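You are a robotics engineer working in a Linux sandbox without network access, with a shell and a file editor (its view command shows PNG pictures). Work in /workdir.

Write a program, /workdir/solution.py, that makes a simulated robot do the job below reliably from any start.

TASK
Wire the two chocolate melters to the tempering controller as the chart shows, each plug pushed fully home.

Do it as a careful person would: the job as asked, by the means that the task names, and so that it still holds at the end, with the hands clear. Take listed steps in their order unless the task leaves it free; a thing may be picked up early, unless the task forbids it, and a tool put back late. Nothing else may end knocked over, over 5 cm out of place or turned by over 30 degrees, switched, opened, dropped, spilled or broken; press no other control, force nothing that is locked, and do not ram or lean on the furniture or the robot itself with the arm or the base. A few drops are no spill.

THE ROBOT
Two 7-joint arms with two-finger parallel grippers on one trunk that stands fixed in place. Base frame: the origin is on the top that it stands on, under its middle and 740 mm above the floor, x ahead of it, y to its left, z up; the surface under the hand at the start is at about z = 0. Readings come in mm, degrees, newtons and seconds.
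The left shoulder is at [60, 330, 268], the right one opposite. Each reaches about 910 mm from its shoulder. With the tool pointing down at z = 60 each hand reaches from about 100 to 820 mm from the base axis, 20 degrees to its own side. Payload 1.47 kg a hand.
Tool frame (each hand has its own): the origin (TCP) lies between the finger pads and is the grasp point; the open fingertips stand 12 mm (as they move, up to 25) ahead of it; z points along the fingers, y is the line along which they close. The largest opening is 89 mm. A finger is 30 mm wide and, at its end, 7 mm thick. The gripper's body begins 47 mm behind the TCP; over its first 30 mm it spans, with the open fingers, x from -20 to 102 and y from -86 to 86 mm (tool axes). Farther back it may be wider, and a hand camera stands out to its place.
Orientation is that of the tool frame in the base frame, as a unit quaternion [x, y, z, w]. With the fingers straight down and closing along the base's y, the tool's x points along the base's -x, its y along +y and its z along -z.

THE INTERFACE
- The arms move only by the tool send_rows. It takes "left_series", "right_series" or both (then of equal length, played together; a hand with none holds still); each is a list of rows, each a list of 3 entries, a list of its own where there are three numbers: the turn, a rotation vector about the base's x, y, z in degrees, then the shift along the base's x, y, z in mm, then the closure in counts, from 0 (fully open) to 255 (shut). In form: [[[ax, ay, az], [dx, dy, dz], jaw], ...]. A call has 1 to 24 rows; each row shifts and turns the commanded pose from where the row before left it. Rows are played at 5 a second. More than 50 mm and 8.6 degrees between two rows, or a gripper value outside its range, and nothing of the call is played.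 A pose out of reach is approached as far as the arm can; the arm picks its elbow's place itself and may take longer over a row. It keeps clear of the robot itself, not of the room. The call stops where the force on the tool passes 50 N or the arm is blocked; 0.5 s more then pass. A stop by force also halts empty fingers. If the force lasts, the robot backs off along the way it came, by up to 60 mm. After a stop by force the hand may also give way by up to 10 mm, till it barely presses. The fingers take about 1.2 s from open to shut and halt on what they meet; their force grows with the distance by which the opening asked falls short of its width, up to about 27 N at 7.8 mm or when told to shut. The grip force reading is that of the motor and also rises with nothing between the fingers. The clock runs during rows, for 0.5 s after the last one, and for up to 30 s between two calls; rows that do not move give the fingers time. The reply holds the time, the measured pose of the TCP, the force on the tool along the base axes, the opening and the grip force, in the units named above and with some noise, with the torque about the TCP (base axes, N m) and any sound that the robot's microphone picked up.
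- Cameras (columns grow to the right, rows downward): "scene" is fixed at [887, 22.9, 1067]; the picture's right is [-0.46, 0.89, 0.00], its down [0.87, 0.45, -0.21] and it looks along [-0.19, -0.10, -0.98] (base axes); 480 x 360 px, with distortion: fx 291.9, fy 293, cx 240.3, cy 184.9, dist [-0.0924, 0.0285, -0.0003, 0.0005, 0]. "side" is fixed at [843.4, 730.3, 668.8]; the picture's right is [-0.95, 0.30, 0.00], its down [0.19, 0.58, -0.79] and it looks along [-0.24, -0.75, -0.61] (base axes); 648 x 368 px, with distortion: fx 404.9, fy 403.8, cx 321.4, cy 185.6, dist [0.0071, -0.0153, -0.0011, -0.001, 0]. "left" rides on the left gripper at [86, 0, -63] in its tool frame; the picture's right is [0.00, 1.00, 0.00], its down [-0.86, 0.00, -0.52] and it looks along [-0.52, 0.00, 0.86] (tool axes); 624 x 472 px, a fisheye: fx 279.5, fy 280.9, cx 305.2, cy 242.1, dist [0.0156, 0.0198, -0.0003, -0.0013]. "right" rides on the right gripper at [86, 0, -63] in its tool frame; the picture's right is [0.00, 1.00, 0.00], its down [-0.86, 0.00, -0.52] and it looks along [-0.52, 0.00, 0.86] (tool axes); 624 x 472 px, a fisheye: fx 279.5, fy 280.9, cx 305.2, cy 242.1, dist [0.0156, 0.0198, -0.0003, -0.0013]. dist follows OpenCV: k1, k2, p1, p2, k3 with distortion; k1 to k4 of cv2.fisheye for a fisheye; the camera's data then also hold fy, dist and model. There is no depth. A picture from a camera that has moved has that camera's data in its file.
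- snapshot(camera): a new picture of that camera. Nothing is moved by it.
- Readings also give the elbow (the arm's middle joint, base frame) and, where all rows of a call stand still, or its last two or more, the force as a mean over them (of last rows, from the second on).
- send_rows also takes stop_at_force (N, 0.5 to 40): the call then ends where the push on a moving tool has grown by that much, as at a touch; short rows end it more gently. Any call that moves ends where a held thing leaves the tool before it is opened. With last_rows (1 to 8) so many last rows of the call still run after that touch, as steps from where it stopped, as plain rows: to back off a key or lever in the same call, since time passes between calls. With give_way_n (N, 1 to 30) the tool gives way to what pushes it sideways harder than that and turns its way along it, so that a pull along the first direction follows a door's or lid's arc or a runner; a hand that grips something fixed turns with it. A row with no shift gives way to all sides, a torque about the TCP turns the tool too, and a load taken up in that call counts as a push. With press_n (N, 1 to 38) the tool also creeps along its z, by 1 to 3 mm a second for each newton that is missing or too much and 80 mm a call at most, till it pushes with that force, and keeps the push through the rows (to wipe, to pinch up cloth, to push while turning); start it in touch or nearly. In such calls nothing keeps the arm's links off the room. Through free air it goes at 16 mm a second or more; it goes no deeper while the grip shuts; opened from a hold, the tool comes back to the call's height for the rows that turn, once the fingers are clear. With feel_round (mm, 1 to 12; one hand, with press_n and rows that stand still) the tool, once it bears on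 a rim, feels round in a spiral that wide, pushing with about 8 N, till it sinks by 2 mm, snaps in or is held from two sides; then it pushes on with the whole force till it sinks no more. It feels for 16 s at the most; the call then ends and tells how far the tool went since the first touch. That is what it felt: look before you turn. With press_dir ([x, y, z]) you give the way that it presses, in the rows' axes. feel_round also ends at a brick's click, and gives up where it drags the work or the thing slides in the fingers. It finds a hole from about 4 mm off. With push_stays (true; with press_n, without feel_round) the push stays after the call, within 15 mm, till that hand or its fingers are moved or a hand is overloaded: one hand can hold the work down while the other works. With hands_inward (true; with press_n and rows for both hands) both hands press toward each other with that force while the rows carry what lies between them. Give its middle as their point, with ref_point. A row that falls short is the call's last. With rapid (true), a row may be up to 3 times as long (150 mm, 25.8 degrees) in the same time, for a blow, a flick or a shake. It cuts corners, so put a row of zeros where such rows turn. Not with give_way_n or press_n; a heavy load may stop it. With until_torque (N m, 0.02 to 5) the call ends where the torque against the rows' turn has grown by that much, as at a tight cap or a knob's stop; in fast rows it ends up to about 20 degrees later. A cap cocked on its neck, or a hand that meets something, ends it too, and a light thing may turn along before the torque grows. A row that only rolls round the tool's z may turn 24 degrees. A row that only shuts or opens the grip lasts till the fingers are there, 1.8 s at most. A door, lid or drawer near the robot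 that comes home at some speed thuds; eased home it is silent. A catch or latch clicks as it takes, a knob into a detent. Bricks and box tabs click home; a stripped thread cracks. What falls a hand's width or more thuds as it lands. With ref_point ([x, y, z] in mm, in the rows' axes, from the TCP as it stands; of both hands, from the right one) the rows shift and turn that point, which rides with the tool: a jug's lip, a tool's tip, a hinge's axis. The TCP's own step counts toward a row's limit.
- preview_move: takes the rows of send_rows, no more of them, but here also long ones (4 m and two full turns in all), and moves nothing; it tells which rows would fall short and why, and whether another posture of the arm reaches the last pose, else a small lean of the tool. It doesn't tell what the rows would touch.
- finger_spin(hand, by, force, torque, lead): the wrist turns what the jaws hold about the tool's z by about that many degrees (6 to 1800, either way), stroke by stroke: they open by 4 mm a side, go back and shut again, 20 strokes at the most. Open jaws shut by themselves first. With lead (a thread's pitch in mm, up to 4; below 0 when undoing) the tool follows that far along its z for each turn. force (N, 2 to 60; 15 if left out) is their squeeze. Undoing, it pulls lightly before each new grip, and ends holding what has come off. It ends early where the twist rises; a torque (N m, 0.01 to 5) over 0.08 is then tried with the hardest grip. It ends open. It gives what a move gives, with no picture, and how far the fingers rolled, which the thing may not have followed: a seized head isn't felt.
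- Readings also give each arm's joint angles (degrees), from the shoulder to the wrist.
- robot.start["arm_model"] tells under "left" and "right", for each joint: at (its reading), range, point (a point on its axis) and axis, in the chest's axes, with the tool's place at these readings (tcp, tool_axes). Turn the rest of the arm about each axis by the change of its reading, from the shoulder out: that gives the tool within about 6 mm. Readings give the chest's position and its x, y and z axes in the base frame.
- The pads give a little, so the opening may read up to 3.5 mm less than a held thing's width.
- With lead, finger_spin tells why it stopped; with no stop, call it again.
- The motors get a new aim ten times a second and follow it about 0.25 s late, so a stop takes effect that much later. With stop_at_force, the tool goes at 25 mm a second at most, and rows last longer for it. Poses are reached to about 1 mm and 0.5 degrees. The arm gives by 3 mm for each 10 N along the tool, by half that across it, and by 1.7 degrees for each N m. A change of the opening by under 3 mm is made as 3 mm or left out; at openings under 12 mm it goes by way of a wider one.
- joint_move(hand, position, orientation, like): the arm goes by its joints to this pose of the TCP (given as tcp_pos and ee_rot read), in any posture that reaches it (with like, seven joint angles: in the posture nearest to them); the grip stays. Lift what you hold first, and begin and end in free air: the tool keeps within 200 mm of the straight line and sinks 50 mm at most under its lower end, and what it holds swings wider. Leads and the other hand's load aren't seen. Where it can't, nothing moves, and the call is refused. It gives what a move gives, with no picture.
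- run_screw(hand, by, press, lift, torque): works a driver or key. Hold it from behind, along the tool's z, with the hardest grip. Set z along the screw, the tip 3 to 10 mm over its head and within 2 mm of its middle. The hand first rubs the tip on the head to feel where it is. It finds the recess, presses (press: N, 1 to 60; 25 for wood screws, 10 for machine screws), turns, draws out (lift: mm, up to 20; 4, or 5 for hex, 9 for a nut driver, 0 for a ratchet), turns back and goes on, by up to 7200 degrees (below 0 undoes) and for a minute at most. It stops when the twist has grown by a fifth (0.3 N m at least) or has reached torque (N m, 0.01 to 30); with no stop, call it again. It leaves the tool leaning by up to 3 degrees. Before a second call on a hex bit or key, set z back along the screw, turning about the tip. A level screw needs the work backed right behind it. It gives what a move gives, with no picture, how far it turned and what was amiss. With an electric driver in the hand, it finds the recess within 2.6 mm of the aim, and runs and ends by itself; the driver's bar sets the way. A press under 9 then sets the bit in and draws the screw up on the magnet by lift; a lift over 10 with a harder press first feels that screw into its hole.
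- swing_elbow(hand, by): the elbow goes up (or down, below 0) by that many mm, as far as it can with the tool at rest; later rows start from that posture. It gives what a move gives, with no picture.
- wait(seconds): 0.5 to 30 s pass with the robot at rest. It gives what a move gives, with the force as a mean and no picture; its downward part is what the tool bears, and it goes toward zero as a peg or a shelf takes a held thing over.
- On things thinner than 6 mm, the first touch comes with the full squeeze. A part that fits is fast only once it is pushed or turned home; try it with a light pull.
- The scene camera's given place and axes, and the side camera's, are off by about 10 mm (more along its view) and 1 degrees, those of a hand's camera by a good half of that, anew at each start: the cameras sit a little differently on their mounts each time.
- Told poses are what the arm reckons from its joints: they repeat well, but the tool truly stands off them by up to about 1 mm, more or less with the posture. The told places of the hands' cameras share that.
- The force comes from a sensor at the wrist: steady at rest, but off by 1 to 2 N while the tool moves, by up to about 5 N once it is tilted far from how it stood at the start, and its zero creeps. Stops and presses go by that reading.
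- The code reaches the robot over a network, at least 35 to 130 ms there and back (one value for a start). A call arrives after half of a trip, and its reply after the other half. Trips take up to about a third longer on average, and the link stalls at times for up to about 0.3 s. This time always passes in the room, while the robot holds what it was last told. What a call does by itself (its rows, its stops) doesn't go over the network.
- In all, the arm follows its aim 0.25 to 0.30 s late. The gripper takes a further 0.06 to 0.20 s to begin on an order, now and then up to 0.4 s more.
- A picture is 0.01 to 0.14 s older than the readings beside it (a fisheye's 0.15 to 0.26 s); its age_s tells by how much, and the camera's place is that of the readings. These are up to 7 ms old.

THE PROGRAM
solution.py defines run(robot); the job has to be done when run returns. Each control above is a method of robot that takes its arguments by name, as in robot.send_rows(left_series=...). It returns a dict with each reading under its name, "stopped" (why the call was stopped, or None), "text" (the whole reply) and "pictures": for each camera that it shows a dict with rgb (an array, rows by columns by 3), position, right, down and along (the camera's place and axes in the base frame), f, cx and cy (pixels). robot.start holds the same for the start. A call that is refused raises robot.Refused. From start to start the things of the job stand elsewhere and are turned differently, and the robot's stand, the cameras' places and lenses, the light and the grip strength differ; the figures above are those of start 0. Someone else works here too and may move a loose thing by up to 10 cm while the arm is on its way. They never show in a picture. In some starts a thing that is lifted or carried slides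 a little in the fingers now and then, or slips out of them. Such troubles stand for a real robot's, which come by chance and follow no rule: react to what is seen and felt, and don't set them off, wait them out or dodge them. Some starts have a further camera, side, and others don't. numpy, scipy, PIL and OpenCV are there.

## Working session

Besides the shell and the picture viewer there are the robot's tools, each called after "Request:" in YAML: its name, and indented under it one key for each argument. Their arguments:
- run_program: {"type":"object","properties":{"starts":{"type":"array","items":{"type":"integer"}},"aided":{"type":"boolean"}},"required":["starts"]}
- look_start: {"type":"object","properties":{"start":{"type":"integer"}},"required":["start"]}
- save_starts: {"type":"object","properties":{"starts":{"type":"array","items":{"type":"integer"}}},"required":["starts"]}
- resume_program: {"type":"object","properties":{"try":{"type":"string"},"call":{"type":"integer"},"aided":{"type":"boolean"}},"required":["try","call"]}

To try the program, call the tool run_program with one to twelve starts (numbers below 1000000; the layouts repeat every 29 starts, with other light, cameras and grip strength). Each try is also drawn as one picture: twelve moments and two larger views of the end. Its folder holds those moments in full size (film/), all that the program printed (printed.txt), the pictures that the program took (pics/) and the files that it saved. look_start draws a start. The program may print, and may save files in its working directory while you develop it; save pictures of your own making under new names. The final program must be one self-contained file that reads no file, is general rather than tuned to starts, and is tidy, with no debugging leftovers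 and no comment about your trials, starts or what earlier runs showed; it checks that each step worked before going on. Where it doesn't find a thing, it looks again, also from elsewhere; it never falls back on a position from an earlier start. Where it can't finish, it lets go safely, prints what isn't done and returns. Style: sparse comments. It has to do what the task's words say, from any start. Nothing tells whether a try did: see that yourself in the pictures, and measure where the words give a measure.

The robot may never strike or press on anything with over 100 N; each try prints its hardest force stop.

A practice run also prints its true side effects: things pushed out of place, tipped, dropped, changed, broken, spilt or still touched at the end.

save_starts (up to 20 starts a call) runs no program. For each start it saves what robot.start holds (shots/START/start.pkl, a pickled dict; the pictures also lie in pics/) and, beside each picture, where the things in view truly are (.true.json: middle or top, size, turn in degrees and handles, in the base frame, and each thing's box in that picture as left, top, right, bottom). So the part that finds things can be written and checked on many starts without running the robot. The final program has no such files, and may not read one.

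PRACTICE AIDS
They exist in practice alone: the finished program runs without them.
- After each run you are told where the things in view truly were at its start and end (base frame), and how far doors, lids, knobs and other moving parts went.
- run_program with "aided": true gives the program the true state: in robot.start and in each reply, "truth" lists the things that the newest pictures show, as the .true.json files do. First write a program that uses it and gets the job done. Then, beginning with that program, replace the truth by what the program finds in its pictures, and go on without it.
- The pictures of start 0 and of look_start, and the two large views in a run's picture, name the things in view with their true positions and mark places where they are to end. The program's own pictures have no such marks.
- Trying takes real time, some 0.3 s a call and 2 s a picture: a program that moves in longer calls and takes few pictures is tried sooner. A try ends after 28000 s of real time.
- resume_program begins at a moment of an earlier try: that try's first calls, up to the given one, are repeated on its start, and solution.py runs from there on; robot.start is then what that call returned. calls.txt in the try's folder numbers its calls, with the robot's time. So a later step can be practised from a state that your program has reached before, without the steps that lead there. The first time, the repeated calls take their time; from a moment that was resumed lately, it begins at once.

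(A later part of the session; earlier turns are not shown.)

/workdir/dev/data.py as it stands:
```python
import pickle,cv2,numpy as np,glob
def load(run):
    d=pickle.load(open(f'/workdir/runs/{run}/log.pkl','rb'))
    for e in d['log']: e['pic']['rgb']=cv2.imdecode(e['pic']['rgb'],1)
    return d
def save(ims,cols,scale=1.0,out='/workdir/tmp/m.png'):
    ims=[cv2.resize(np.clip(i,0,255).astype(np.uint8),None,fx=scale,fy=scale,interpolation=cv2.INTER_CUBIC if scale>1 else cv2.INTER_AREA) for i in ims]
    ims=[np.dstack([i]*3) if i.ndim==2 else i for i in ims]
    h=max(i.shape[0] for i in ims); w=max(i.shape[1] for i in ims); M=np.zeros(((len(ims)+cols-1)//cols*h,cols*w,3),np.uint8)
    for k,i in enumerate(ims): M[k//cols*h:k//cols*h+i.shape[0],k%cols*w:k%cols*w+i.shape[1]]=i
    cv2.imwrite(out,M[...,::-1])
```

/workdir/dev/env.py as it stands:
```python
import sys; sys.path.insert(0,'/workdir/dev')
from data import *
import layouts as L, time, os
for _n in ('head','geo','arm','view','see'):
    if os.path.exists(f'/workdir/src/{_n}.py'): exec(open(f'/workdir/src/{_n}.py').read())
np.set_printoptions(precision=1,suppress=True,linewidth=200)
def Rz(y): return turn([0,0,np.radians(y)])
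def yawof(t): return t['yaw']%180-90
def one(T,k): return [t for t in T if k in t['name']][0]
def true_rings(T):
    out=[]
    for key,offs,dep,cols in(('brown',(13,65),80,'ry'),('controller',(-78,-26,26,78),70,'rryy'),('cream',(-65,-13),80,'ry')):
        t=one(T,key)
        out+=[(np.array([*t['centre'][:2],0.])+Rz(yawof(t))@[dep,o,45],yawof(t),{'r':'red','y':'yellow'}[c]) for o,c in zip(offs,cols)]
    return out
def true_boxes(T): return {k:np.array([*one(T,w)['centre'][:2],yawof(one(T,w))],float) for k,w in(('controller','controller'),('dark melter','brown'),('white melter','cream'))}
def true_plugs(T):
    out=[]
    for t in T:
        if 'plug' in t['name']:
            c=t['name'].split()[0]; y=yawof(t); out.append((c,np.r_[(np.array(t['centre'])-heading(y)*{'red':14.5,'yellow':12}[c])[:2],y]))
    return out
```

View /workdir/tmp/m.png

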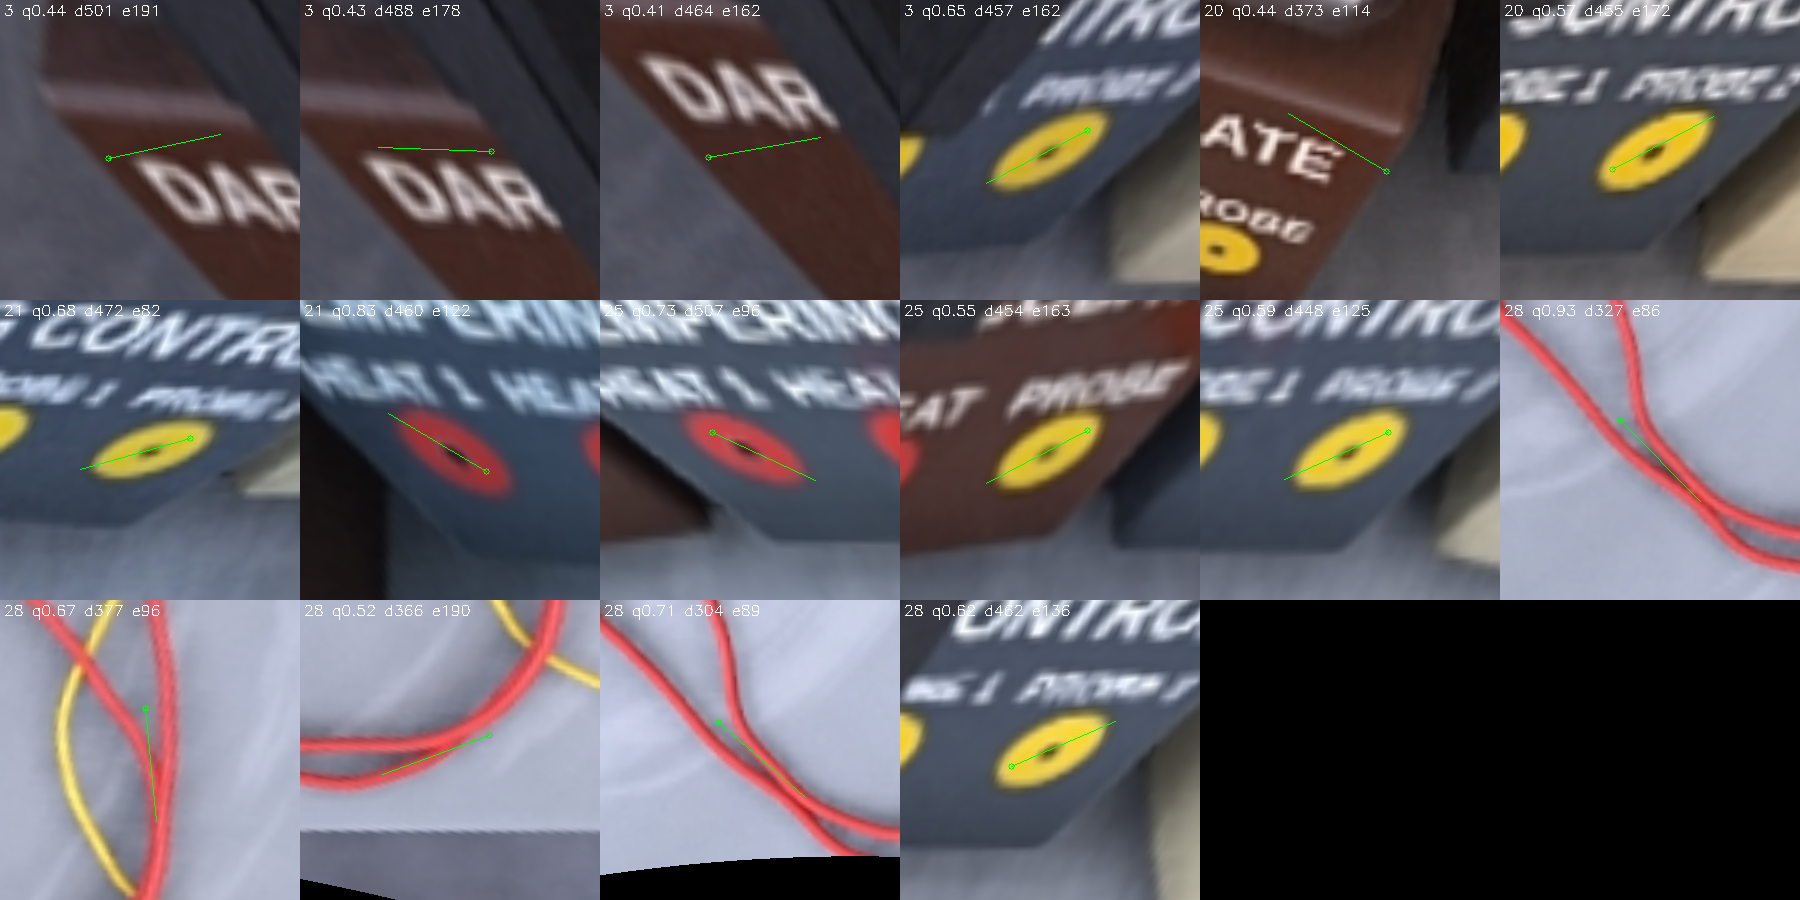

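```bash
cd /workdir && ls -la . src tmp runs | head -120 && cat src/head.py src/geo.py src/arm.py src/view.py
```

```text
.:
total 56
drwxr-xr-x  9 agent agent  4096 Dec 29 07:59 .
drwxr-xr-x 22 root  root   4096 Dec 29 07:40 ..
drwxr-xr-x  2 agent agent  4096 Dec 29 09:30 dev
drwxr-xr-x  2 agent agent  4096 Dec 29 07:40 pics
drwxr-xr-x 16 agent agent  4096 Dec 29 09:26 runs
drwxr-xr-x 31 agent agent  4096 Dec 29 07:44 shots
-rw-r--r--  1 agent agent 17640 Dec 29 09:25 solution.py
drwxr-xr-x  2 agent agent  4096 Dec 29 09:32 src
drwxr-xr-x  3 agent agent  4096 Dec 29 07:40 start0
drwxr-xr-x  2 agent agent  4096 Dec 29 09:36 tmp

runs:
total 64
drwxr-xr-x 16 agent agent 4096 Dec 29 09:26 .
drwxr-xr-x  9 agent agent 4096 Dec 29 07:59 ..
drwxr-xr-x  4 agent agent 4096 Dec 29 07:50 003_start0
drwxr-xr-x  4 agent agent 4096 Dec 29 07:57 004_start0
drwxr-xr-x  4 agent agent 4096 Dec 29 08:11 005_start0
drwxr-xr-x  4 agent agent 4096 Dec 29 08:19 006_start0
drwxr-xr-x  4 agent agent 4096 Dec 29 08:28 007_start0
drwxr-xr-x  4 agent agent 4096 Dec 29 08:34 008_start0
drwxr-xr-x  4 agent agent 4096 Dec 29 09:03 009_start0
drwxr-xr-x  4 agent agent 4096 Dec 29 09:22 010_start0
drwxr-xr-x  4 agent agent 4096 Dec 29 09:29 011_start20
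drwxr-xr-x  4 agent agent 4096 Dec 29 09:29 011_start21
drwxr-xr-x  4 agent agent 4096 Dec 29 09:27 011_start24
drwxr-xr-x  4 agent agent 4096 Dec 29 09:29 011_start25
drwxr-xr-x  4 agent agent 4096 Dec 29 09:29 011_start28
drwxr-xr-x  4 agent agent 4096 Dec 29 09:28 011_start3

src:
total 52
drwxr-xr-x 2 agent agent  4096 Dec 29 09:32 .
drwxr-xr-x 9 agent agent  4096 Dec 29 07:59 ..
-rw-r--r-- 1 agent agent  4435 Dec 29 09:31 arm.py
-rw-r--r-- 1 agent agent  2691 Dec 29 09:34 geo.py
-rw-r--r-- 1 agent agent   236 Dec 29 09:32 head.py
-rw-r--r-- 1 agent agent  6264 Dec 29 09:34 motion.py
-rw-r--r-- 1 agent agent 15199 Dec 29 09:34 see.py
-rw-r--r-- 1 agent agent  2426 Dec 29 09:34 view.py

tmp:
total 4028
drwxr-xr-x 2 agent agent    4096 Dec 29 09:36 .
drwxr-xr-x 9 agent agent    4096 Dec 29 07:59 ..
-rw-r--r-- 1 agent agent    1056 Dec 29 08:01 a.py
-rw-r--r-- 1 agent agent    1803 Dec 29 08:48 b.py
-rw-r--r-- 1 agent agent    1009 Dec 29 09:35 c.py
-rw-r--r-- 1 agent agent     510 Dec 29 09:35 cal.py
-rw-r--r-- 1 agent agent 1328232 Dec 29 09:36 m.png
-rw-r--r-- 1 agent agent 2756365 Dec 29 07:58 m2.png
-rw-r--r-- 1 agent agent     973 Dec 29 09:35 mounts.pkl
-rw-r--r-- 1 agent agent    1583 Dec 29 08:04 ring.py
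-rw-r--r-- 1 agent agent    3068 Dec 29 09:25 t.py
import itertools
from dataclasses import dataclass

import cv2
import numpy as np
from scipy import ndimage
from scipy.optimize import least_squares
from scipy.spatial.distance import cdist
from scipy.spatial.transform import Rotation

# ---------------------------------------------------------------- the things, in mm

SOCKET_Z, RING_RADIUS = 45.0, 12.15
# sockets along the face, distance of the face from the middle, half width, height
BOXES = {
    "controller": dict(sockets=(-78, -26, 26, 78), colours=("red", "red", "yellow", "yellow"),
                       depth=70, width=110, height=103),
    "dark melter": dict(sockets=(12, 64), colours=("red", "yellow"), depth=80, width=95, height=129),
    "white melter": dict(sockets=(-64, -12), colours=("red", "yellow"), depth=80, width=95, height=129)}
PLUGS = {"red": dict(radius=7.5, pin=9.5, cord=4.5), "yellow": dict(radius=6.25, pin=14.0, cord=3.5)}
BODY, TAIL, CORD_LENGTH, CORD_Z = 28.0, 38.0, 385.0, 3.0
CHART_LEAN, CHART_DOT_DROP = 20.0, 123.0
# the sockets as the chart draws them, and how far from its middle
CHART_DOTS = {("dark melter", 0): -171, ("dark melter", 1): -121, ("controller", 0): -67, ("controller", 1): -23,
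              ("controller", 2): 21, ("controller", 3): 63, ("white melter", 0): 119, ("white melter", 1): 168}
RING_SEEN, PLUG_SEEN, NO_LINK = 0.17, 0.4, 30.0
UP = np.array([0.0, 0.0, 1.0])


# ---------------------------------------------------------------- geometry

def turn(vec):
    return Rotation.from_rotvec(vec).as_matrix()


def turn_between(R0, R1):
    return Rotation.from_matrix(R1 @ np.swapaxes(R0, -1, -2)).as_rotvec()


def tool_down(yaw, lean=0.0, roll=0.0):
    """Fingers down, camera toward `yaw`; lean tips the wrist to the camera's side, roll to the right of it."""
    return Rotation.from_euler("ZYX", [yaw, lean, 180 + roll], degrees=True).as_matrix()


def heading(yaw):
    return np.array([np.cos(np.radians(yaw)), np.sin(np.radians(yaw)), 0.0])


def wrap(degrees):
    return (degrees + 180) % 360 - 180


def grid(*axes):
    return np.stack(np.meshgrid(*axes, indexing="ij"), -1).astype(float)


def place(points, pose):
    """Points of a thing's own frame in the base frame, for one pose (x, y, yaw) or a stack of them."""
    points, pose = np.asarray(points, float), np.asarray(pose, float)
    x, y, yaw = np.moveaxis(pose.reshape(pose.shape[:-1] + (1,) * (points.ndim - 1) + (3,)), -1, 0)
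    c, s = np.cos(np.radians(yaw)), np.sin(np.radians(yaw))
    a, b, z = np.moveaxis(points, -1, 0)
    return np.stack([x + c * a - s * b, y + s * a + c * b, z + 0 * x], -1)


def climb(score, pose, step, rounds):
    """The best pose near a guess, by ever finer grids."""
    offsets = grid(*[np.arange(-3, 4)] * 3).reshape(-1, 3)
    for k in range(rounds):
        poses = pose + offsets * step / 2 ** k
        scores = score(poses)
        pose = poses[scores.argmax()]
    return pose, scores.max()
# ---------------------------------------------------------------- arm model

# link, centre (ahead, inward, up from the shoulder, arm upright and folded), radius
LINK_BALLS = np.array([
    [0, 0, 0, 0, 52], [0, 0, 45, 0, 50],
    [1, 0, 85, 0, 46], [1, 0, 85, 45, 46], [1, 0, 85, 90, 48], [1, 0, 85, 130, 50],
    [1, 0, 45, 130, 52], [1, 0, 0, 50, 50], [1, 0, 0, 90, 52], [1, 0, 0, 130, 52],
    [1, 0, 0, 170, 52], [1, 0, 0, 210, 52],
    [2, 10, -20, 245, 55], [2, 30, -45, 270, 55], [2, 52, -50, 293, 52],
    [3, 52, 10, 293, 50], [3, 52, 55, 293, 50], [3, 95, 55, 285, 52], [3, 130, 35, 255, 54],
    [3, 130, 10, 210, 52], [3, 130, 0, 165, 48], [3, 130, 0, 120, 46],
    [4, 130, 0, 80, 46], [4, 130, -30, 40, 44], [4, 130, -50, -5, 42], [4, 130, -50, -50, 44],
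    [5, 130, 0, -50, 46], [5, 130, 35, -50, 44], [5, 170, 0, -50, 48], [5, 206, 0, -35, 48],
    [5, 206, 0, -80, 46], [5, 206, 0, -125, 44]], float)
# centre in the tool frame, radius
HAND_BALLS = np.array([[0, 0, -130, 48], [0, 22, -85, 38], [0, -22, -85, 38], [0, 52, -58, 24],
                       [0, -52, -58, 24], [92, 0, -72, 28], [60, 0, -110, 25]], float)


class Arm:
    """Kinematics and a hull of balls, for many postures (rows of Q, radians) at once."""

    def __init__(self, start, side):
        model, chest = start["arm_model"][side], np.array(start["chest position"])
        self.inward = 1.0 if side == "right" else -1.0
        self.at = np.radians(model["at"])
        self.low, self.high = np.radians(model["range"]).T
        self.points = np.array(model["point"]) + chest
        self.axes = np.array(model["axis"]) / np.linalg.norm(model["axis"], axis=1)[:, None]
        self.cross = np.cross(np.eye(3), self.axes[:, None])
        self.tcp = np.array(model["tcp"]) + chest
        self.tool = Rotation.from_matrix(np.array(model["tool_axes"]).T).as_matrix()
        link = LINK_BALLS[:, 0].astype(int)
        R, t = self.links(np.radians([[0, 0, 0, 180, 0, 0, 0]]))
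        centres = self.points[1] + LINK_BALLS[:, 1:4] * [1, self.inward, 1]
        centres = np.einsum("nji,nj->ni", R[0, link], centres - t[0, link])
        self.centres = np.vstack([centres, self.tcp + HAND_BALLS[:, :3] @ self.tool.T])
        self.link = np.r_[link, [6] * len(HAND_BALLS)]
        self.radii = np.r_[LINK_BALLS[:, 4], HAND_BALLS[:, 3]]

    def links(self, Q):
        angle = (Q - self.at)[..., None, None]
        R = np.eye(3) + np.sin(angle) * self.cross + (1 - np.cos(angle)) * (self.cross @ self.cross)
        t = self.points - np.einsum("nkij,kj->nki", R, self.points)
        for i in range(1, 7):
            t[:, i] = np.einsum("nij,nj->ni", R[:, i - 1], t[:, i]) + t[:, i - 1]
            R[:, i] = R[:, i - 1] @ R[:, i]
        return R, t

    def pose(self, q):
        R, t = self.links(q[None])
        return R[0, 6] @ self.tcp + t[0, 6], R[0, 6] @ self.tool

    def tips(self, Q):
        R, t = self.links(Q)
        return R[:, 6] @ self.tcp + t[:, 6]

    def balls(self, Q):
        R, t = self.links(Q)
        return np.einsum("nkij,kj->nki", R[:, self.link], self.centres) + t[:, self.link]

    def solve(self, Q, p, R, rounds=12):
        """Least joint motion to the pose, as the robot's own rows make it; also tells which got there."""
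        for _ in range(rounds):
            Rl, tl = self.links(Q)
            tcp = Rl[:, 6] @ self.tcp + tl[:, 6]
            err = np.c_[(p - tcp) / 1000, turn_between(Rl[:, 6] @ self.tool, R)]
            there = (err ** 2).sum(1) < 1e-6
            if there.all():
                break
            axes = np.einsum("nkij,kj->nki", Rl, self.axes)
            lever = (tcp[:, None] - np.einsum("nkij,kj->nki", Rl, self.points) - tl) / 1000
            Jt = np.concatenate([np.cross(axes, lever), axes], 2)
            step = (Jt @ np.linalg.solve(Jt.swapaxes(1, 2) @ Jt + 1e-5 * np.eye(6), err[..., None]))[..., 0]
            Q = np.clip(Q + step / np.maximum(1, np.abs(step).max(1, keepdims=True) / 0.35), self.low, self.high)
        return Q, there

    def postures(self, p, R, near):
        """Elbow-up postures for a pose, with the upper arm's bulge on either side."""
        seeds = [[j1, j2, j3, 90, 0, 60, 0] for swing in range(-40, 101, 14)
                 for j1, j2, j3 in ((20 - swing, 40, swing), (200 - swing, -40, swing - 180))]
        Q, there = self.solve(np.vstack([np.radians(seeds), near]), p, R, 30)
        return Q[there & (Q[:, 0] > -1.1)]
# ---------------------------------------------------------------- pictures

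def tint(rgb, colour):
    """How clearly each pixel has the colour of the red or the yellow parts: about 0.5 on them."""
    r, g, b = np.moveaxis(np.asarray(rgb, np.float32), -1, 0)
    if colour == "red":
        return (r - np.maximum(g, b) - 1.5 * np.maximum(g - b - 15, 0)) / (r + 70)
    return (np.minimum(r, g) - b - 1.5 * np.maximum(r - 1.3 * g, 0)) / (np.maximum(r, g) + 70)


class View:
    """A hand camera's picture. `mount` corrects the camera: shift (mm) and turn (degrees) in its own axes."""

    def __init__(self, pic, mount):
        self.pic = pic
        self.rgb = pic["rgb"].astype(np.float32)
        self.maps = {colour: np.maximum(tint(self.rgb, colour), 0) for colour in PLUGS}
        self.told_axes = Rotation.from_matrix(np.array([pic["right"], pic["down"], pic["along"]])).as_matrix()
        self.set_mount(mount)

    def set_mount(self, mount):
        self.pos = np.array(self.pic["position"]) + mount[:3] @ self.told_axes
        self.axes = turn(np.radians(mount[3:6])) @ self.told_axes

    def project(self, points):
        pic, d = self.pic, self.pic["dist"]
        c = (points - self.pos) @ self.axes.T
        r = np.hypot(c[..., 0], c[..., 1]) + 1e-9
        angle = np.minimum(np.arctan2(r, c[..., 2]), 1.5)
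        s = angle ** 2
        k = angle * (1 + s * (d[0] + s * (d[1] + s * (d[2] + s * d[3])))) / r
        return np.stack([pic["f"] * c[..., 0] * k + pic["cx"], pic["fy"] * c[..., 1] * k + pic["cy"]], -1)

    def sees(self, points):
        u, v = np.moveaxis(self.project(points), -1, 0)
        rows, cols = self.rgb.shape[:2]
        in_circle = np.hypot(u - self.pic["cx"], v - self.pic["cy"]) < 1.08 * self.pic["f"]
        return (u > 2) & (u < cols - 3) & (v > 2) & (v < rows - 3) & in_circle

    def sample(self, image, points):
        pixels = self.project(points)
        return ndimage.map_coordinates(image, [pixels[..., 1], pixels[..., 0]], order=1)

    def tint(self, colour, points):
        return self.sample(self.maps[colour], points)

    def colours(self, points):
        return np.stack([self.sample(self.rgb[..., k], points) for k in range(3)], -1)

    def onto_level(self, points, z):
        """Where the sight lines through the points meet a level plane."""
        rays = points - self.pos
        return self.pos + rays * (z - self.pos[2]) / rays[..., 2:]
```

```bash
cd /workdir && cat src/see.py
```

```text
# ---------------------------------------------------------------- the chart

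def on_chart(along, drop):
    along, drop = np.broadcast_arrays(along, drop)
    lean = np.radians(CHART_LEAN)
    return np.stack([drop * np.sin(lean) - 63, along, 379 - drop * np.cos(lean)], -1)


def socket_colour(socket):
    return BOXES[socket[0]]["colours"][socket[1]]


def find_chart(views, guess=None):
    """Pose of the chart from its row of coloured dots, and how well it fits."""
    def score(poses):
        total = 0
        for socket, along in CHART_DOTS.items():
            line = on_chart(along + np.array([-2, 2, -2, 2, 0, 0]), CHART_DOT_DROP + np.array([-3, -3, 3, 3, 18, 34]))
            beside = on_chart(along + np.array([-13, 13, 0, 0]), CHART_DOT_DROP + np.array([0, 0, -12, -20]))
            for view in views:
                total = total + (view.tint(socket_colour(socket), place(line, poses)).mean(-1)
                                 - view.tint(socket_colour(socket), place(beside, poses)).mean(-1))
        return total / len(CHART_DOTS) / len(views)

    if guess is None:
        poses = grid(np.arange(110, 380, 8), np.arange(-300, 301, 7), np.arange(-56, 57, 4)).reshape(-1, 3)
        guesses = poses[np.argsort(-score(poses))[:12]]
    else:
        guesses = [guess]
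    return max((climb(score, pose, np.array([4, 4, 1.6]), 3) for pose in guesses), key=lambda found: found[1])


def read_chart(view, pose):
    """The pairs of sockets that the chart's lines join, and the strength of the faintest line."""
    def line(a, b):
        share = np.linspace(0, 1, 16)
        depths = np.arange(30, 130, 2.0)[:, None]
        u, w = CHART_DOTS[a], CHART_DOTS[b]
        path = np.hstack([on_chart(u, CHART_DOT_DROP + depths * share), on_chart(w, CHART_DOT_DROP + depths * share),
                          on_chart(u + (w - u) * np.linspace(0, 1, 40), CHART_DOT_DROP + depths)])
        near = [view.tint(socket_colour(a), place(path + [0, dy, dz], pose)) for dy in (-3, 0, 3) for dz in (-3, 0, 3)]
        return np.percentile(np.max(near, 0), 12, axis=1).max()

    wiring, faintest = [], np.inf
    for colour in PLUGS:
        sockets = [socket for socket in CHART_DOTS if socket_colour(socket) == colour]
        melters = [socket for socket in sockets if socket[0] != "controller"]
        ways = [list(zip(melters, order)) for order in itertools.permutations(sorted(set(sockets) - set(melters)))]
        strengths = [min(line(a, b) for a, b in way) for way in ways]
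        wiring += ways[int(np.argmax(strengths))]
        faintest = min(faintest, max(strengths) - min(strengths))
    return wiring, faintest


# ---------------------------------------------------------------- the boxes

def socket_point(name, index):
    return np.array([BOXES[name]["depth"], BOXES[name]["sockets"][index], SOCKET_Z], float)


def face_circle(radius, degrees):
    angles = np.radians(degrees)
    return np.stack([0 * angles, np.cos(angles), np.sin(angles)], -1) * np.asarray(radius)[..., None]


def ring_strength(view, colour, centres):
    """Colour on the upper part of an upright ring, which no plug hides, against the colour round it."""
    on = view.tint(colour, centres[..., None, :] + face_circle(8.5, np.arange(-15, 200, 30)))
    off = view.tint(colour, centres[..., None, :] + face_circle(18.0, np.arange(0, 181, 30)))
    return np.sort(on, -1)[..., :5].mean(-1) - off.mean(-1)


def find_boxes(views, known=None):
    """Rough poses of the boxes from their rows of coloured rings; those that are not seen are left out."""
    cells = grid(np.arange(380, 720, 2.0), np.arange(-620, 620, 2.0), [SOCKET_Z])[:, :, 0]
    maps = {colour: ndimage.maximum_filter(np.max([ring_strength(view, colour, cells) for view in views], 0), 3)
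            for colour in PLUGS}
    maps = {colour: ndimage.uniform_filter(strength, 3) for colour, strength in maps.items()}
    found = {}
    for name, box in BOXES.items():
        best = (RING_SEEN, None)
        for yaw in np.arange(-44, 45, 2.0):
            steps = [np.rint(heading(yaw + 90)[:2] * (u - box["sockets"][0]) / 2).astype(int) for u in box["sockets"]]
            rings = np.array([np.roll(maps[c], -step, (0, 1)) for c, step in zip(box["colours"], steps)])
            score = (rings.mean(0) + rings.min(0)) / 2
            middles = cells[..., :2] - place(socket_point(name, 0), [0, 0, yaw])[:2]
            if known:
                score = score * (np.linalg.norm(middles - known[name][:2], axis=-1) < 140)
            cell = np.unravel_index(score.argmax(), score.shape)
            if score[cell] > best[0]:
                best = score[cell], np.r_[middles[cell], yaw]
        if best[1] is not None:
            found[name] = best[1]
            for index, colour in enumerate(box["colours"]):
                maps[colour][np.linalg.norm(cells - place(socket_point(name, index), best[1]), axis=-1) < 30] = 0
    if not known and len(found) == 3:
        found = name_melters(views, found)
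    return found


def name_melters(views, found):
    """The melter with the darker face is the dark one."""
    def brightness(name):
        spots = place(socket_point(name, 0) + grid([0], [-22, 22, 30], [-15, 0])[0].reshape(-1, 3), found[name])
        view = min(views, key=lambda v: np.linalg.norm(v.pos - spots[0]))
        return np.median(view.colours(spots))

    names = ["dark melter", "white melter"]
    named = {new: np.r_[place(socket_point(old, 0) - socket_point(new, 0), found[old])[:2], found[old][2]]
             for old, new in zip(sorted(names, key=brightness), names)}
    return {**found, **named}


def find_ring(view, colour, centre, yaw, reach):
    """The middle of a socket's ring in the picture, looked for within `reach` of a point; None if not clear."""
    steps = np.arange(-reach, reach + 1, 1.5)
    centres = place(grid([0], steps, steps)[0] + [0, 0, centre[2]], [*centre[:2], yaw])
    strength = ndimage.uniform_filter(ring_strength(view, colour, centres), 3)
    if strength.max() < RING_SEEN or not view.sees(centre):
        return None
    centre = centres[np.unravel_index(strength.argmax(), strength.shape)]
    angles, radii = np.arange(0, 360, 6), np.arange(5, 21, 0.25)
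    for _ in range(3):
        spokes = place(face_circle(radii, angles[:, None]), [0, 0, yaw]) + centre
        rgb = view.colours(spokes)
        inner = np.median(rgb[:30, (radii > 7) & (radii < 10)].reshape(-1, 3), 0)
        outer = np.median(rgb[:, (radii > 16) & (radii < 19)].reshape(-1, 3), 0)
        share = (rgb - outer) @ (inner - outer) / (np.sum((inner - outer) ** 2) + 1)
        edge = []
        for angle, s in zip(angles, share):
            hits = np.nonzero((s[10:-11] >= 0.5) & (s[11:-10] < 0.5))[0] + 10
            if len(hits) and abs(s[hits[0] - 10] - 1) < 0.35 and abs(s[hits[0] + 10]) < 0.3:
                i = hits[0]
                edge.append(face_circle(radii[i] + 0.25 * (s[i] - 0.5) / (s[i] - s[i + 1]), angle)[1:])
        if len(edge) < 22:
            return None
        fit = least_squares(lambda x: np.r_[np.linalg.norm(edge - x[:2], axis=1) - x[2], x[2] - RING_RADIUS],
                            [0, 0, RING_RADIUS], loss="cauchy", f_scale=0.4)
        centre = centre + place([0, *fit.x[:2]], [0, 0, yaw])
    good = abs(fit.x[2] - RING_RADIUS) < 1.3 and np.median(np.abs(fit.fun)) < 0.6
    return view.project(centre) if good else None


def sight_rings(views, poses, reach):
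    sightings = []
    for view, (name, pose) in itertools.product(views, poses.items()):
        for index, colour in enumerate(BOXES[name]["colours"]):
            centre = place(socket_point(name, index), pose)
            sight = view.pos - centre
            if np.linalg.norm(sight) < 430 and sight @ heading(pose[2]) > 0.25 * np.linalg.norm(sight):
                pixel = find_ring(view, colour, centre, pose[2], reach)
                if pixel is not None:
                    sightings.append((view, name, index, pixel))
    return sightings


def adjust(sightings, poses, cameras=()):
    """Fit the boxes' poses to the sightings of their rings, and the mounts of `cameras` (lists of views) too."""
    start = np.r_[np.ravel(list(poses.values())), np.zeros(6 * len(cameras))]
    slack = np.r_[np.tile([40, 40, 8], len(poses)), np.tile([20, 20, 20, 2, 2, 2], len(cameras))]

    def unpack(x):
        mounts = x[3 * len(poses):].reshape(-1, 6)
        for views, mount in zip(cameras, mounts):
            for view in views:
                view.set_mount(mount)
        return dict(zip(poses, x[:3 * len(poses)].reshape(-1, 3))), mounts

    def errors(x):
        now = unpack(x)[0]
        return np.concatenate([view.project(place(socket_point(name, index), now[name])) - pixel
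                               for view, name, index, pixel in sightings] + [(x - start) / slack])

    fit = least_squares(errors, least_squares(errors, start, loss="soft_l1").x, loss="cauchy", f_scale=1.0)
    return *unpack(fit.x), np.linalg.norm(fit.fun[:2 * len(sightings)].reshape(-1, 2), axis=1)


# ---------------------------------------------------------------- the leads

@dataclass(eq=False)
class Plug:
    """`pose` is that of the body's front, with x running back toward the cord."""
    colour: str
    pose: np.ndarray
    height: float
    quality: float = 1.0
    socket: tuple = None
    mate: "Plug" = None
    cord: np.ndarray = None

    def at(self, back):
        return place(np.multiply.outer(back, [1.0, 0, 0]) + self.height * UP, self.pose)

    def distance(self, points):
        """From the plug's axis, seen from above."""
        x, y, _ = np.moveaxis(place(points - self.at(0), [0, 0, -self.pose[2]]), -1, 0)
        return np.hypot(x - np.clip(x, 0, TAIL - 8), y)


def fit_plug(view, colour, pose, height, step, rounds):
    """Fit the outline of a level plug to the picture."""
    r = PLUGS[colour]["radius"]
    sight = place(view.pos - [*pose[:2], height], [0, 0, -pose[2]])
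    toward = sight * [0, 1, 1] / np.linalg.norm(sight[1:])
    across, back = np.cross([1, 0, 0], toward), np.array([1.0, 0, 0])
    band = max(1.2, 1.3 * np.linalg.norm(sight) / view.pic["f"])
    flanks = [(s * back + side * r * across, side * across) for s in (5, 9, 13, 17, 21, 24) for side in (-1, 1)]
    front = [(r * (np.sign(sight[0]) * np.cos(a) * toward + np.sin(a) * across), -back) for a in np.linspace(-1, 1, 7)]
    edge, outward = np.moveaxis(np.array(flanks + front), 1, 0)
    inside = np.vstack([edge - band * outward, np.outer([12, 20, 31, 35, 39, 43], back)]) + height * UP
    outside = np.vstack([edge + band * outward, np.outer([-5, -7, -9, -11, -13, -15], back) + front[3][0]])

    def score(poses):
        return (view.tint(colour, place(inside, poses)).mean(-1)
                - view.tint(colour, place(outside + height * UP, poses)).mean(-1))

    return climb(score, pose, np.array([step, step, 2.5 * step]), rounds)


def hidden(view, points, boxes, seated):
    """Which points of the table lie behind a box or a seated plug, as this camera sees them."""
    out = np.zeros(points.shape[:-1], bool)
    for name, pose in boxes.items():
        box = BOXES[name]
        for z in (0, SOCKET_Z, box["height"]):
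            x, y, _ = np.moveaxis(place(view.onto_level(points, z) - [*pose[:2], 0], [0, 0, -pose[2]]), -1, 0)
            out |= (np.abs(x) < box["depth"] + 4) & (np.abs(y) < box["width"] + 4)
            for index, along in enumerate(box["sockets"]):
                if z == SOCKET_Z and (name, index) in seated:
                    out |= (x > 0) & (x < box["depth"] + TAIL + 8) & (np.abs(y - along) < 14)
    return out


def find_plugs(view, colour, boxes, seated, centre, reach):
    """Plugs that lie on the table within `reach` of a point."""
    r, steps = PLUGS[colour]["radius"], np.arange(-reach, reach, 1.0)
    cells = grid(centre[0] + steps, centre[1] + steps, [r])[:, :, 0]
    top = view.tint(colour, cells) * view.sees(cells) * (cells[..., 0] > 330)
    solid = top > np.maximum(0.5 * ndimage.maximum_filter(top, 15), 0.16)
    thickness = ndimage.distance_transform_edt(ndimage.binary_closing(solid, np.ones((3, 3))))
    thickness = ndimage.gaussian_filter(thickness, 1.0) * ~hidden(view, cells, boxes, seated)
    plugs = []
    while thickness.max() > 0.6 * r:
        middle = cells[np.unravel_index(thickness.argmax(), thickness.shape)]
        thickness[np.linalg.norm(cells - middle, axis=-1) < 11] = 0
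        guesses = [np.r_[(middle - heading(yaw) * 14)[:2], yaw] for yaw in range(-180, 180, 24)]
        pose = max((fit_plug(view, colour, guess, r, 2.4, 1) for guess in guesses), key=lambda fit: fit[1])[0]
        pose, contrast = fit_plug(view, colour, pose, r, 1.4, 4)
        plug = Plug(colour, np.r_[pose[:2], wrap(pose[2])], r)
        plug.quality = contrast / max(0.25, np.median(view.tint(colour, plug.at(np.arange(4, BODY, 2)))))
        if plug.quality > PLUG_SEEN and view.sees(plug.at(np.array([-8, TAIL + 8]))).all():
            plugs.append(plug)
            thickness[plug.distance(cells) < r + 1] = 0
    return distinct(plugs)


def distinct(plugs, merit=lambda plug: plug.quality):
    kept = []
    for plug in sorted(plugs, key=merit, reverse=True):
        if all(other.distance(plug.at(BODY / 2)) > 7 for other in kept):
            kept.append(plug)
    return kept


def trace_cord(view, plug, length):
    """Beam search along a cord from its plug. Yields the length so far, and the cost and path of each try."""
    ends = view.onto_level(plug.at(np.array([TAIL - 6, TAIL])), CORD_Z)
    paths, yaws = ends[None, 1:], np.arctan2(*(ends[1] - ends[0])[1::-1])[None]
    costs, bends = np.zeros(1), np.zeros(1)
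    turns = np.radians([-30, -20, -12, -6, 0, 6, 12, 20, 30])
    for done in range(6, length, 6):
        old, bend = np.repeat(np.arange(len(costs)), len(turns)), np.tile(turns, len(costs))
        yaws = yaws[old] + bend
        step = 6 * np.c_[np.cos(yaws), np.sin(yaws), 0 * yaws]
        points = paths[old, -1] + step
        colour = (view.tint(plug.colour, points) + view.tint(plug.colour, points - step / 2)) / 2
        miss = np.where(view.sees(points), np.clip(1 - colour / 0.33, 0, 1) ** 2, 0.5)
        costs = costs[old] + miss + 2.0 * bend ** 2 + 1.0 * (bend - bends[old]) ** 2
        order = np.argsort(costs)
        keys = np.rint(np.c_[points[:, :2] / 1.5, yaws / 0.15])[order] @ [1e7, 1e3, 1]
        keep = order[np.sort(np.unique(keys, return_index=True)[1])[:500]]
        paths = np.concatenate([paths[old[keep]], points[keep, None]], 1)
        yaws, bends, costs = yaws[keep], bend[keep], costs[keep]
        yield done, costs, paths


def link_costs(view, plug, others):
    """How poorly the picture shows a cord of the right length from a plug to each of the others."""
    tails = [view.onto_level(other.at(np.array([TAIL + 6, TAIL])), CORD_Z) for other in others]
    best = np.full(len(others), NO_LINK)
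    for done, costs, paths in trace_cord(view, plug, int(CORD_LENGTH) + 60):
        for k, tail in enumerate(tails):
            astray = (np.linalg.norm(paths[:, -2:] - tail, axis=-1) ** 2).mean(1) / 25
            best[k] = min(best[k], (costs + astray).min() + ((done - CORD_LENGTH) / 22) ** 2)
    return best
```

```bash
cd /workdir && cat src/motion.py && cat tmp/t.py && cat env.py
```

```text
# ---------------------------------------------------------------- moving the arms

class Trouble(Exception):
    """A step did not work out."""


def block_gaps(points, block):
    centre, axes, half = block
    out = np.abs((points - centre) @ axes) - half
    return np.linalg.norm(np.maximum(out, 0), axis=-1) + np.minimum(out.max(-1), 0)


def pose_steps(p0, R0, p1, R1, mm=40.0, degrees=8.0):
    vec = turn_between(R0, R1)
    n = int(max(1, np.ceil(np.linalg.norm(p1 - p0) / mm), np.ceil(np.degrees(np.linalg.norm(vec)) / degrees)))
    return [(p0 + (p1 - p0) * k / n, turn(vec * k / n) @ R0) for k in range(1, n + 1)]


class Hand:
    def __init__(self, job, side):
        self.job, self.side = job, side
        self.arm = Arm(job.robot.start, side)
        self.mount = np.zeros(6)
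        self.jaw = 0
        self.other = None

    pos = property(lambda self: np.array(self.job.state[self.side + "_tcp_pos"]))
    rot = property(lambda self: Rotation.from_quat(self.job.state[self.side + "_ee_rot"]).as_matrix())
    q = property(lambda self: np.radians(self.job.state[self.side + "_joint angles"]))
    force = property(lambda self: np.array(self.job.state[self.side + "_wrist_force"]))
    width = property(lambda self: self.job.state[self.side + "_width"])

    def rows(self, rows, **options):
        rows = [[np.degrees(vec).tolist(), np.asarray(shift, float).tolist(), self.jaw] for vec, shift in rows]
        return self.job.call("send_rows", **{self.side + "_series": rows}, **options)

    def rest(self, count=2, **options):
        return self.rows([(np.zeros(3), np.zeros(3))] * count, **options)

    def go(self, p, R=None, mm=40.0, **options):
        p0, R0 = self.pos, self.rot
        R = R0 if R is None else R
        n = len(pose_steps(p0, R0, p, R, mm))
        for first in range(0, n, 24):
            reply = self.rows([(turn_between(R0, R) / n, (p - p0) / n)] * min(24, n - first), **options)
            if reply["stopped"]:
                break
        return reply

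    def room_gap(self, Q):
        """Least distance of the arm from the things of the room, for each posture."""
        return self.job.room.gaps(self.arm.balls(Q), self.arm.radii, len(LINK_BALLS))

    def arm_gaps(self, Q, others):
        """Least distance between this arm in each posture and the other one in each of its."""
        mine, theirs = self.arm.balls(Q)[:, 12:], self.other.arm.balls(others)[:, 12:]
        radii = self.arm.radii[12:]
        d = cdist(mine.reshape(-1, 3), theirs.reshape(-1, 3)).reshape(len(Q), len(radii), len(others), -1)
        return (d - radii[:, None, None] - radii).min((1, 3))

    def gap(self, Q):
        return np.minimum(self.room_gap(Q), self.arm_gaps(Q, self.other.q[None])[:, 0])

    def follow(self, Q, poses, gap):
        """Where rows through the poses would leave each posture, and the least gap on the way."""
        least = gap(Q)
        for before, after in zip(poses, poses[1:]):
            for p, R in pose_steps(*before, *after, 30, 12):
                Q, there = self.arm.solve(Q, p, R)
                least = np.where(there, np.minimum(least, gap(Q)), -np.inf)
        return Q, least

    def way_margin(self, way):
        """Worst lack of room along joint moves; more room is wanted the farther from their ends."""
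        Q = np.vstack([np.linspace(a, b, 2 + int(np.abs(b - a).max() / 0.06)) for a, b in zip(way, way[1:])])
        tips = self.arm.tips(Q)[:, None]
        gaps = np.minimum(self.gap(Q), self.job.room.gaps(tips, np.array([30.0]), 1))
        run = np.r_[0, np.cumsum(np.abs(np.diff(Q[:, :6], axis=0)).max(1))]
        wanted = np.minimum(np.minimum(gaps[0] + 30 * run, gaps[-1] + 30 * (run[-1] - run)), 45)
        return (gaps - wanted).min()

    def find_way(self, goal):
        start, rng = self.q, np.random.default_rng(0)
        way = [start, goal]
        best = self.way_margin(way)
        for attempt in range(600):
            if best > -5:
                break
            spread = (0.15 + attempt / 800) * np.array([1, 0.6, 1, 0.6, 0.6, 0.6, 0.3])
            if attempt % 3 == 2 and len(way) > 2:
                vias = way[1:-1] + rng.normal(0, 0.3, (len(way) - 2, 7)) * spread
            else:
                shares = rng.random((1, 1)) if attempt % 3 else np.array([[0.1], [0.9]])
                vias = start + (goal - start) * shares + rng.normal(0, 1, (len(shares), 7)) * spread
            trial = [start, *np.clip(vias, self.arm.low + 0.1, self.arm.high - 0.1), goal]
            margin = self.way_margin(trial)
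            if margin > best:
                best, way = margin, trial
        print("   way", self.side, len(way), attempt, round(best))
        return way if best > -25 else None

    def travel(self, goal):
        """Joint moves to a posture, short enough to stay on the way that was checked."""
        way = self.find_way(goal)
        if way is None:
            raise Trouble("no free way for the %s arm" % self.side)
        for a, b in zip(way, way[1:]):
            for q in np.linspace(a, b, 2 + int(np.abs(b - a).max() / 0.9))[1:]:
                p, R = self.arm.pose(q)
                reply = self.job.call("joint_move", hand=self.side, position=p.tolist(), like=np.degrees(q).tolist(),
                                      orientation=Rotation.from_matrix(R).as_quat().tolist())
                if reply["stopped"]:
                    raise Trouble("the %s arm was stopped: %s" % (self.side, reply["stopped"]))

    def merit(self, Q, gaps):
        """Room counts up to a point; beyond it, a short way and joints off their limits."""
        limit = np.minimum(Q - self.arm.low, self.arm.high - Q).min(1)
        return np.minimum(gaps, 45) - 3 * np.abs(Q - self.q)[:, :6].max(1) - 80 * np.maximum(0.25 - limit, 0)

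    def reach(self, p, R):
        Q = self.arm.postures(np.asarray(p, float), R, self.q)
        gaps = self.gap(Q) if len(Q) else np.array([-np.inf])
        if gaps.max() < 8:
            raise Trouble("the %s arm has no room at %s" % (self.side, np.round(p)))
        self.travel(Q[self.merit(Q, gaps).argmax()])

    def look(self):
        self.job.call("wait", seconds=0.5)
        return View(self.job.robot.snapshot(camera=self.side)["pictures"][self.side], self.mount)
import pickle
np.set_printoptions(precision=1,suppress=True,linewidth=200)
def Rz(y): return turn([0,0,np.radians(y)])
class Room:
    def __init__(s):
        s.chart=[(np.array([250,0,190.]),np.eye(3),np.array([85,380,190.])),(np.array([75,0,190.]),np.eye(3),np.array([90,160,190.]))]
        s.boxes=[(np.array([470,0,65.]),np.eye(3),np.array([130,480,65.]))]; s.mid=0
    def gaps(s,B,r,n):
        g=[(block_gaps(B,b)-r).min(1) for b in s.chart]+[(block_gaps(B[:,:n],b)-r[:n]).min(1) for b in s.boxes]
        return np.minimum.reduce(g+[(B[...,1]-r+620-s.mid).min(1),(B[...,2]-r).min(1)])
class J:
    def __init__(s,robot):
        s.robot=robot; s.state=robot.start; s.room=Room()
        s.L,s.R=Hand(s,'left'),Hand(s,'right'); s.L.other=s.R; s.R.other=s.L
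    def call(s,name,**k):
        s.state=r=getattr(s.robot,name)(**k)
        if r['stopped'] or 'leant' in r['text']: print('!!',r['text'][-300:])
        return r
def run(robot):
    j=J(robot); T=[]; log=[]
    def add(r):
        t=r['truth']; t=t['things'] if isinstance(t,dict) else t
        for k in t:
            T[:]=[o for o in T if not(o['name']==k['name'] and np.linalg.norm(np.array(o['centre'])-k['centre'])<(12 if 'plug' in k['name'] or 'lead' in k['name'] else 200))]+[k]
    def look(h,tag):
        j.call('wait',seconds=0.5); r=robot.snapshot(camera=h.side); add(r)
        p=dict(r['pictures'][h.side]); p['rgb']=cv2.imencode('.png',p['rgb'])[1]
        log.append(dict(tag=tag,side=h.side,pic=p,truth=r['truth'],pos=h.pos,rot=h.rot))
    add(robot.start)
    for h in (j.L,j.R): h.go(np.array([h.pos[0]+40,h.pos[1],470]))
    for h in (j.L,j.R):
        s=-h.arm.inward; h.reach([440,s*260,375],tool_down(s*25,35)); look(h,'chart')
    ch=[t for t in T if 'chart' in t['name']][0]; y=ch['yaw']%180-90; c=np.array([*ch['centre'][:2],0.])
    j.room.chart=[(c+Rz(y)@[-12,0,238],Rz(y)@turn([0,np.radians(-20),0]),np.array([6,210,151]))]
    for h in (j.L,j.R):
        s=-h.arm.inward; h.reach([640,s*270,250],tool_down(0)); look(h,'survey')
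    j.room.boxes=[]
    for t in T:
        if 'melter' in t['name'] or 'controller' in t['name']:
            z=t['size']; j.room.boxes.append((np.array([*t['centre'][:2],z[2]/2]),Rz(t['yaw']%180-90),np.array([z[1]/2,z[0]/2,z[2]/2])))
    c=[t for t in T if 'controller' in t['name']][0]['centre']; cy=c[1]; fx=c[0]+70; j.room.mid=cy
    for h in (j.L,j.R):
        s=-h.arm.inward; g=h.other
        g.reach([540,cy*.5-s*380,330],tool_down(0))
        for dx,dy,z,yaw,lean,tag in((130,130,230,0,0,'cal'),(90,210,150,45,0,'cal'),(90,80,150,-45,0,'cal'),(70,130,100,0,15,'cal')):
            try: h.reach([fx+dx,cy+s*dy,z],tool_down(s*yaw,lean)); look(h,tag)
            except Trouble as e: print(e)
        ps=[t for t in T if 'plug' in t['name'] and s*(t['centre'][1]-cy)>0][:3]
        for t in ps:
            yaw=t['yaw']%180-90
            try: h.reach(np.array([*t['centre'][:2],110])+heading(yaw)*8,tool_down(yaw)); look(h,'hover')
            except Trouble as e: print(e)
    pickle.dump(dict(log=log,T=T),open('log.pkl','wb'))cat: env.py: No such file or directory
```

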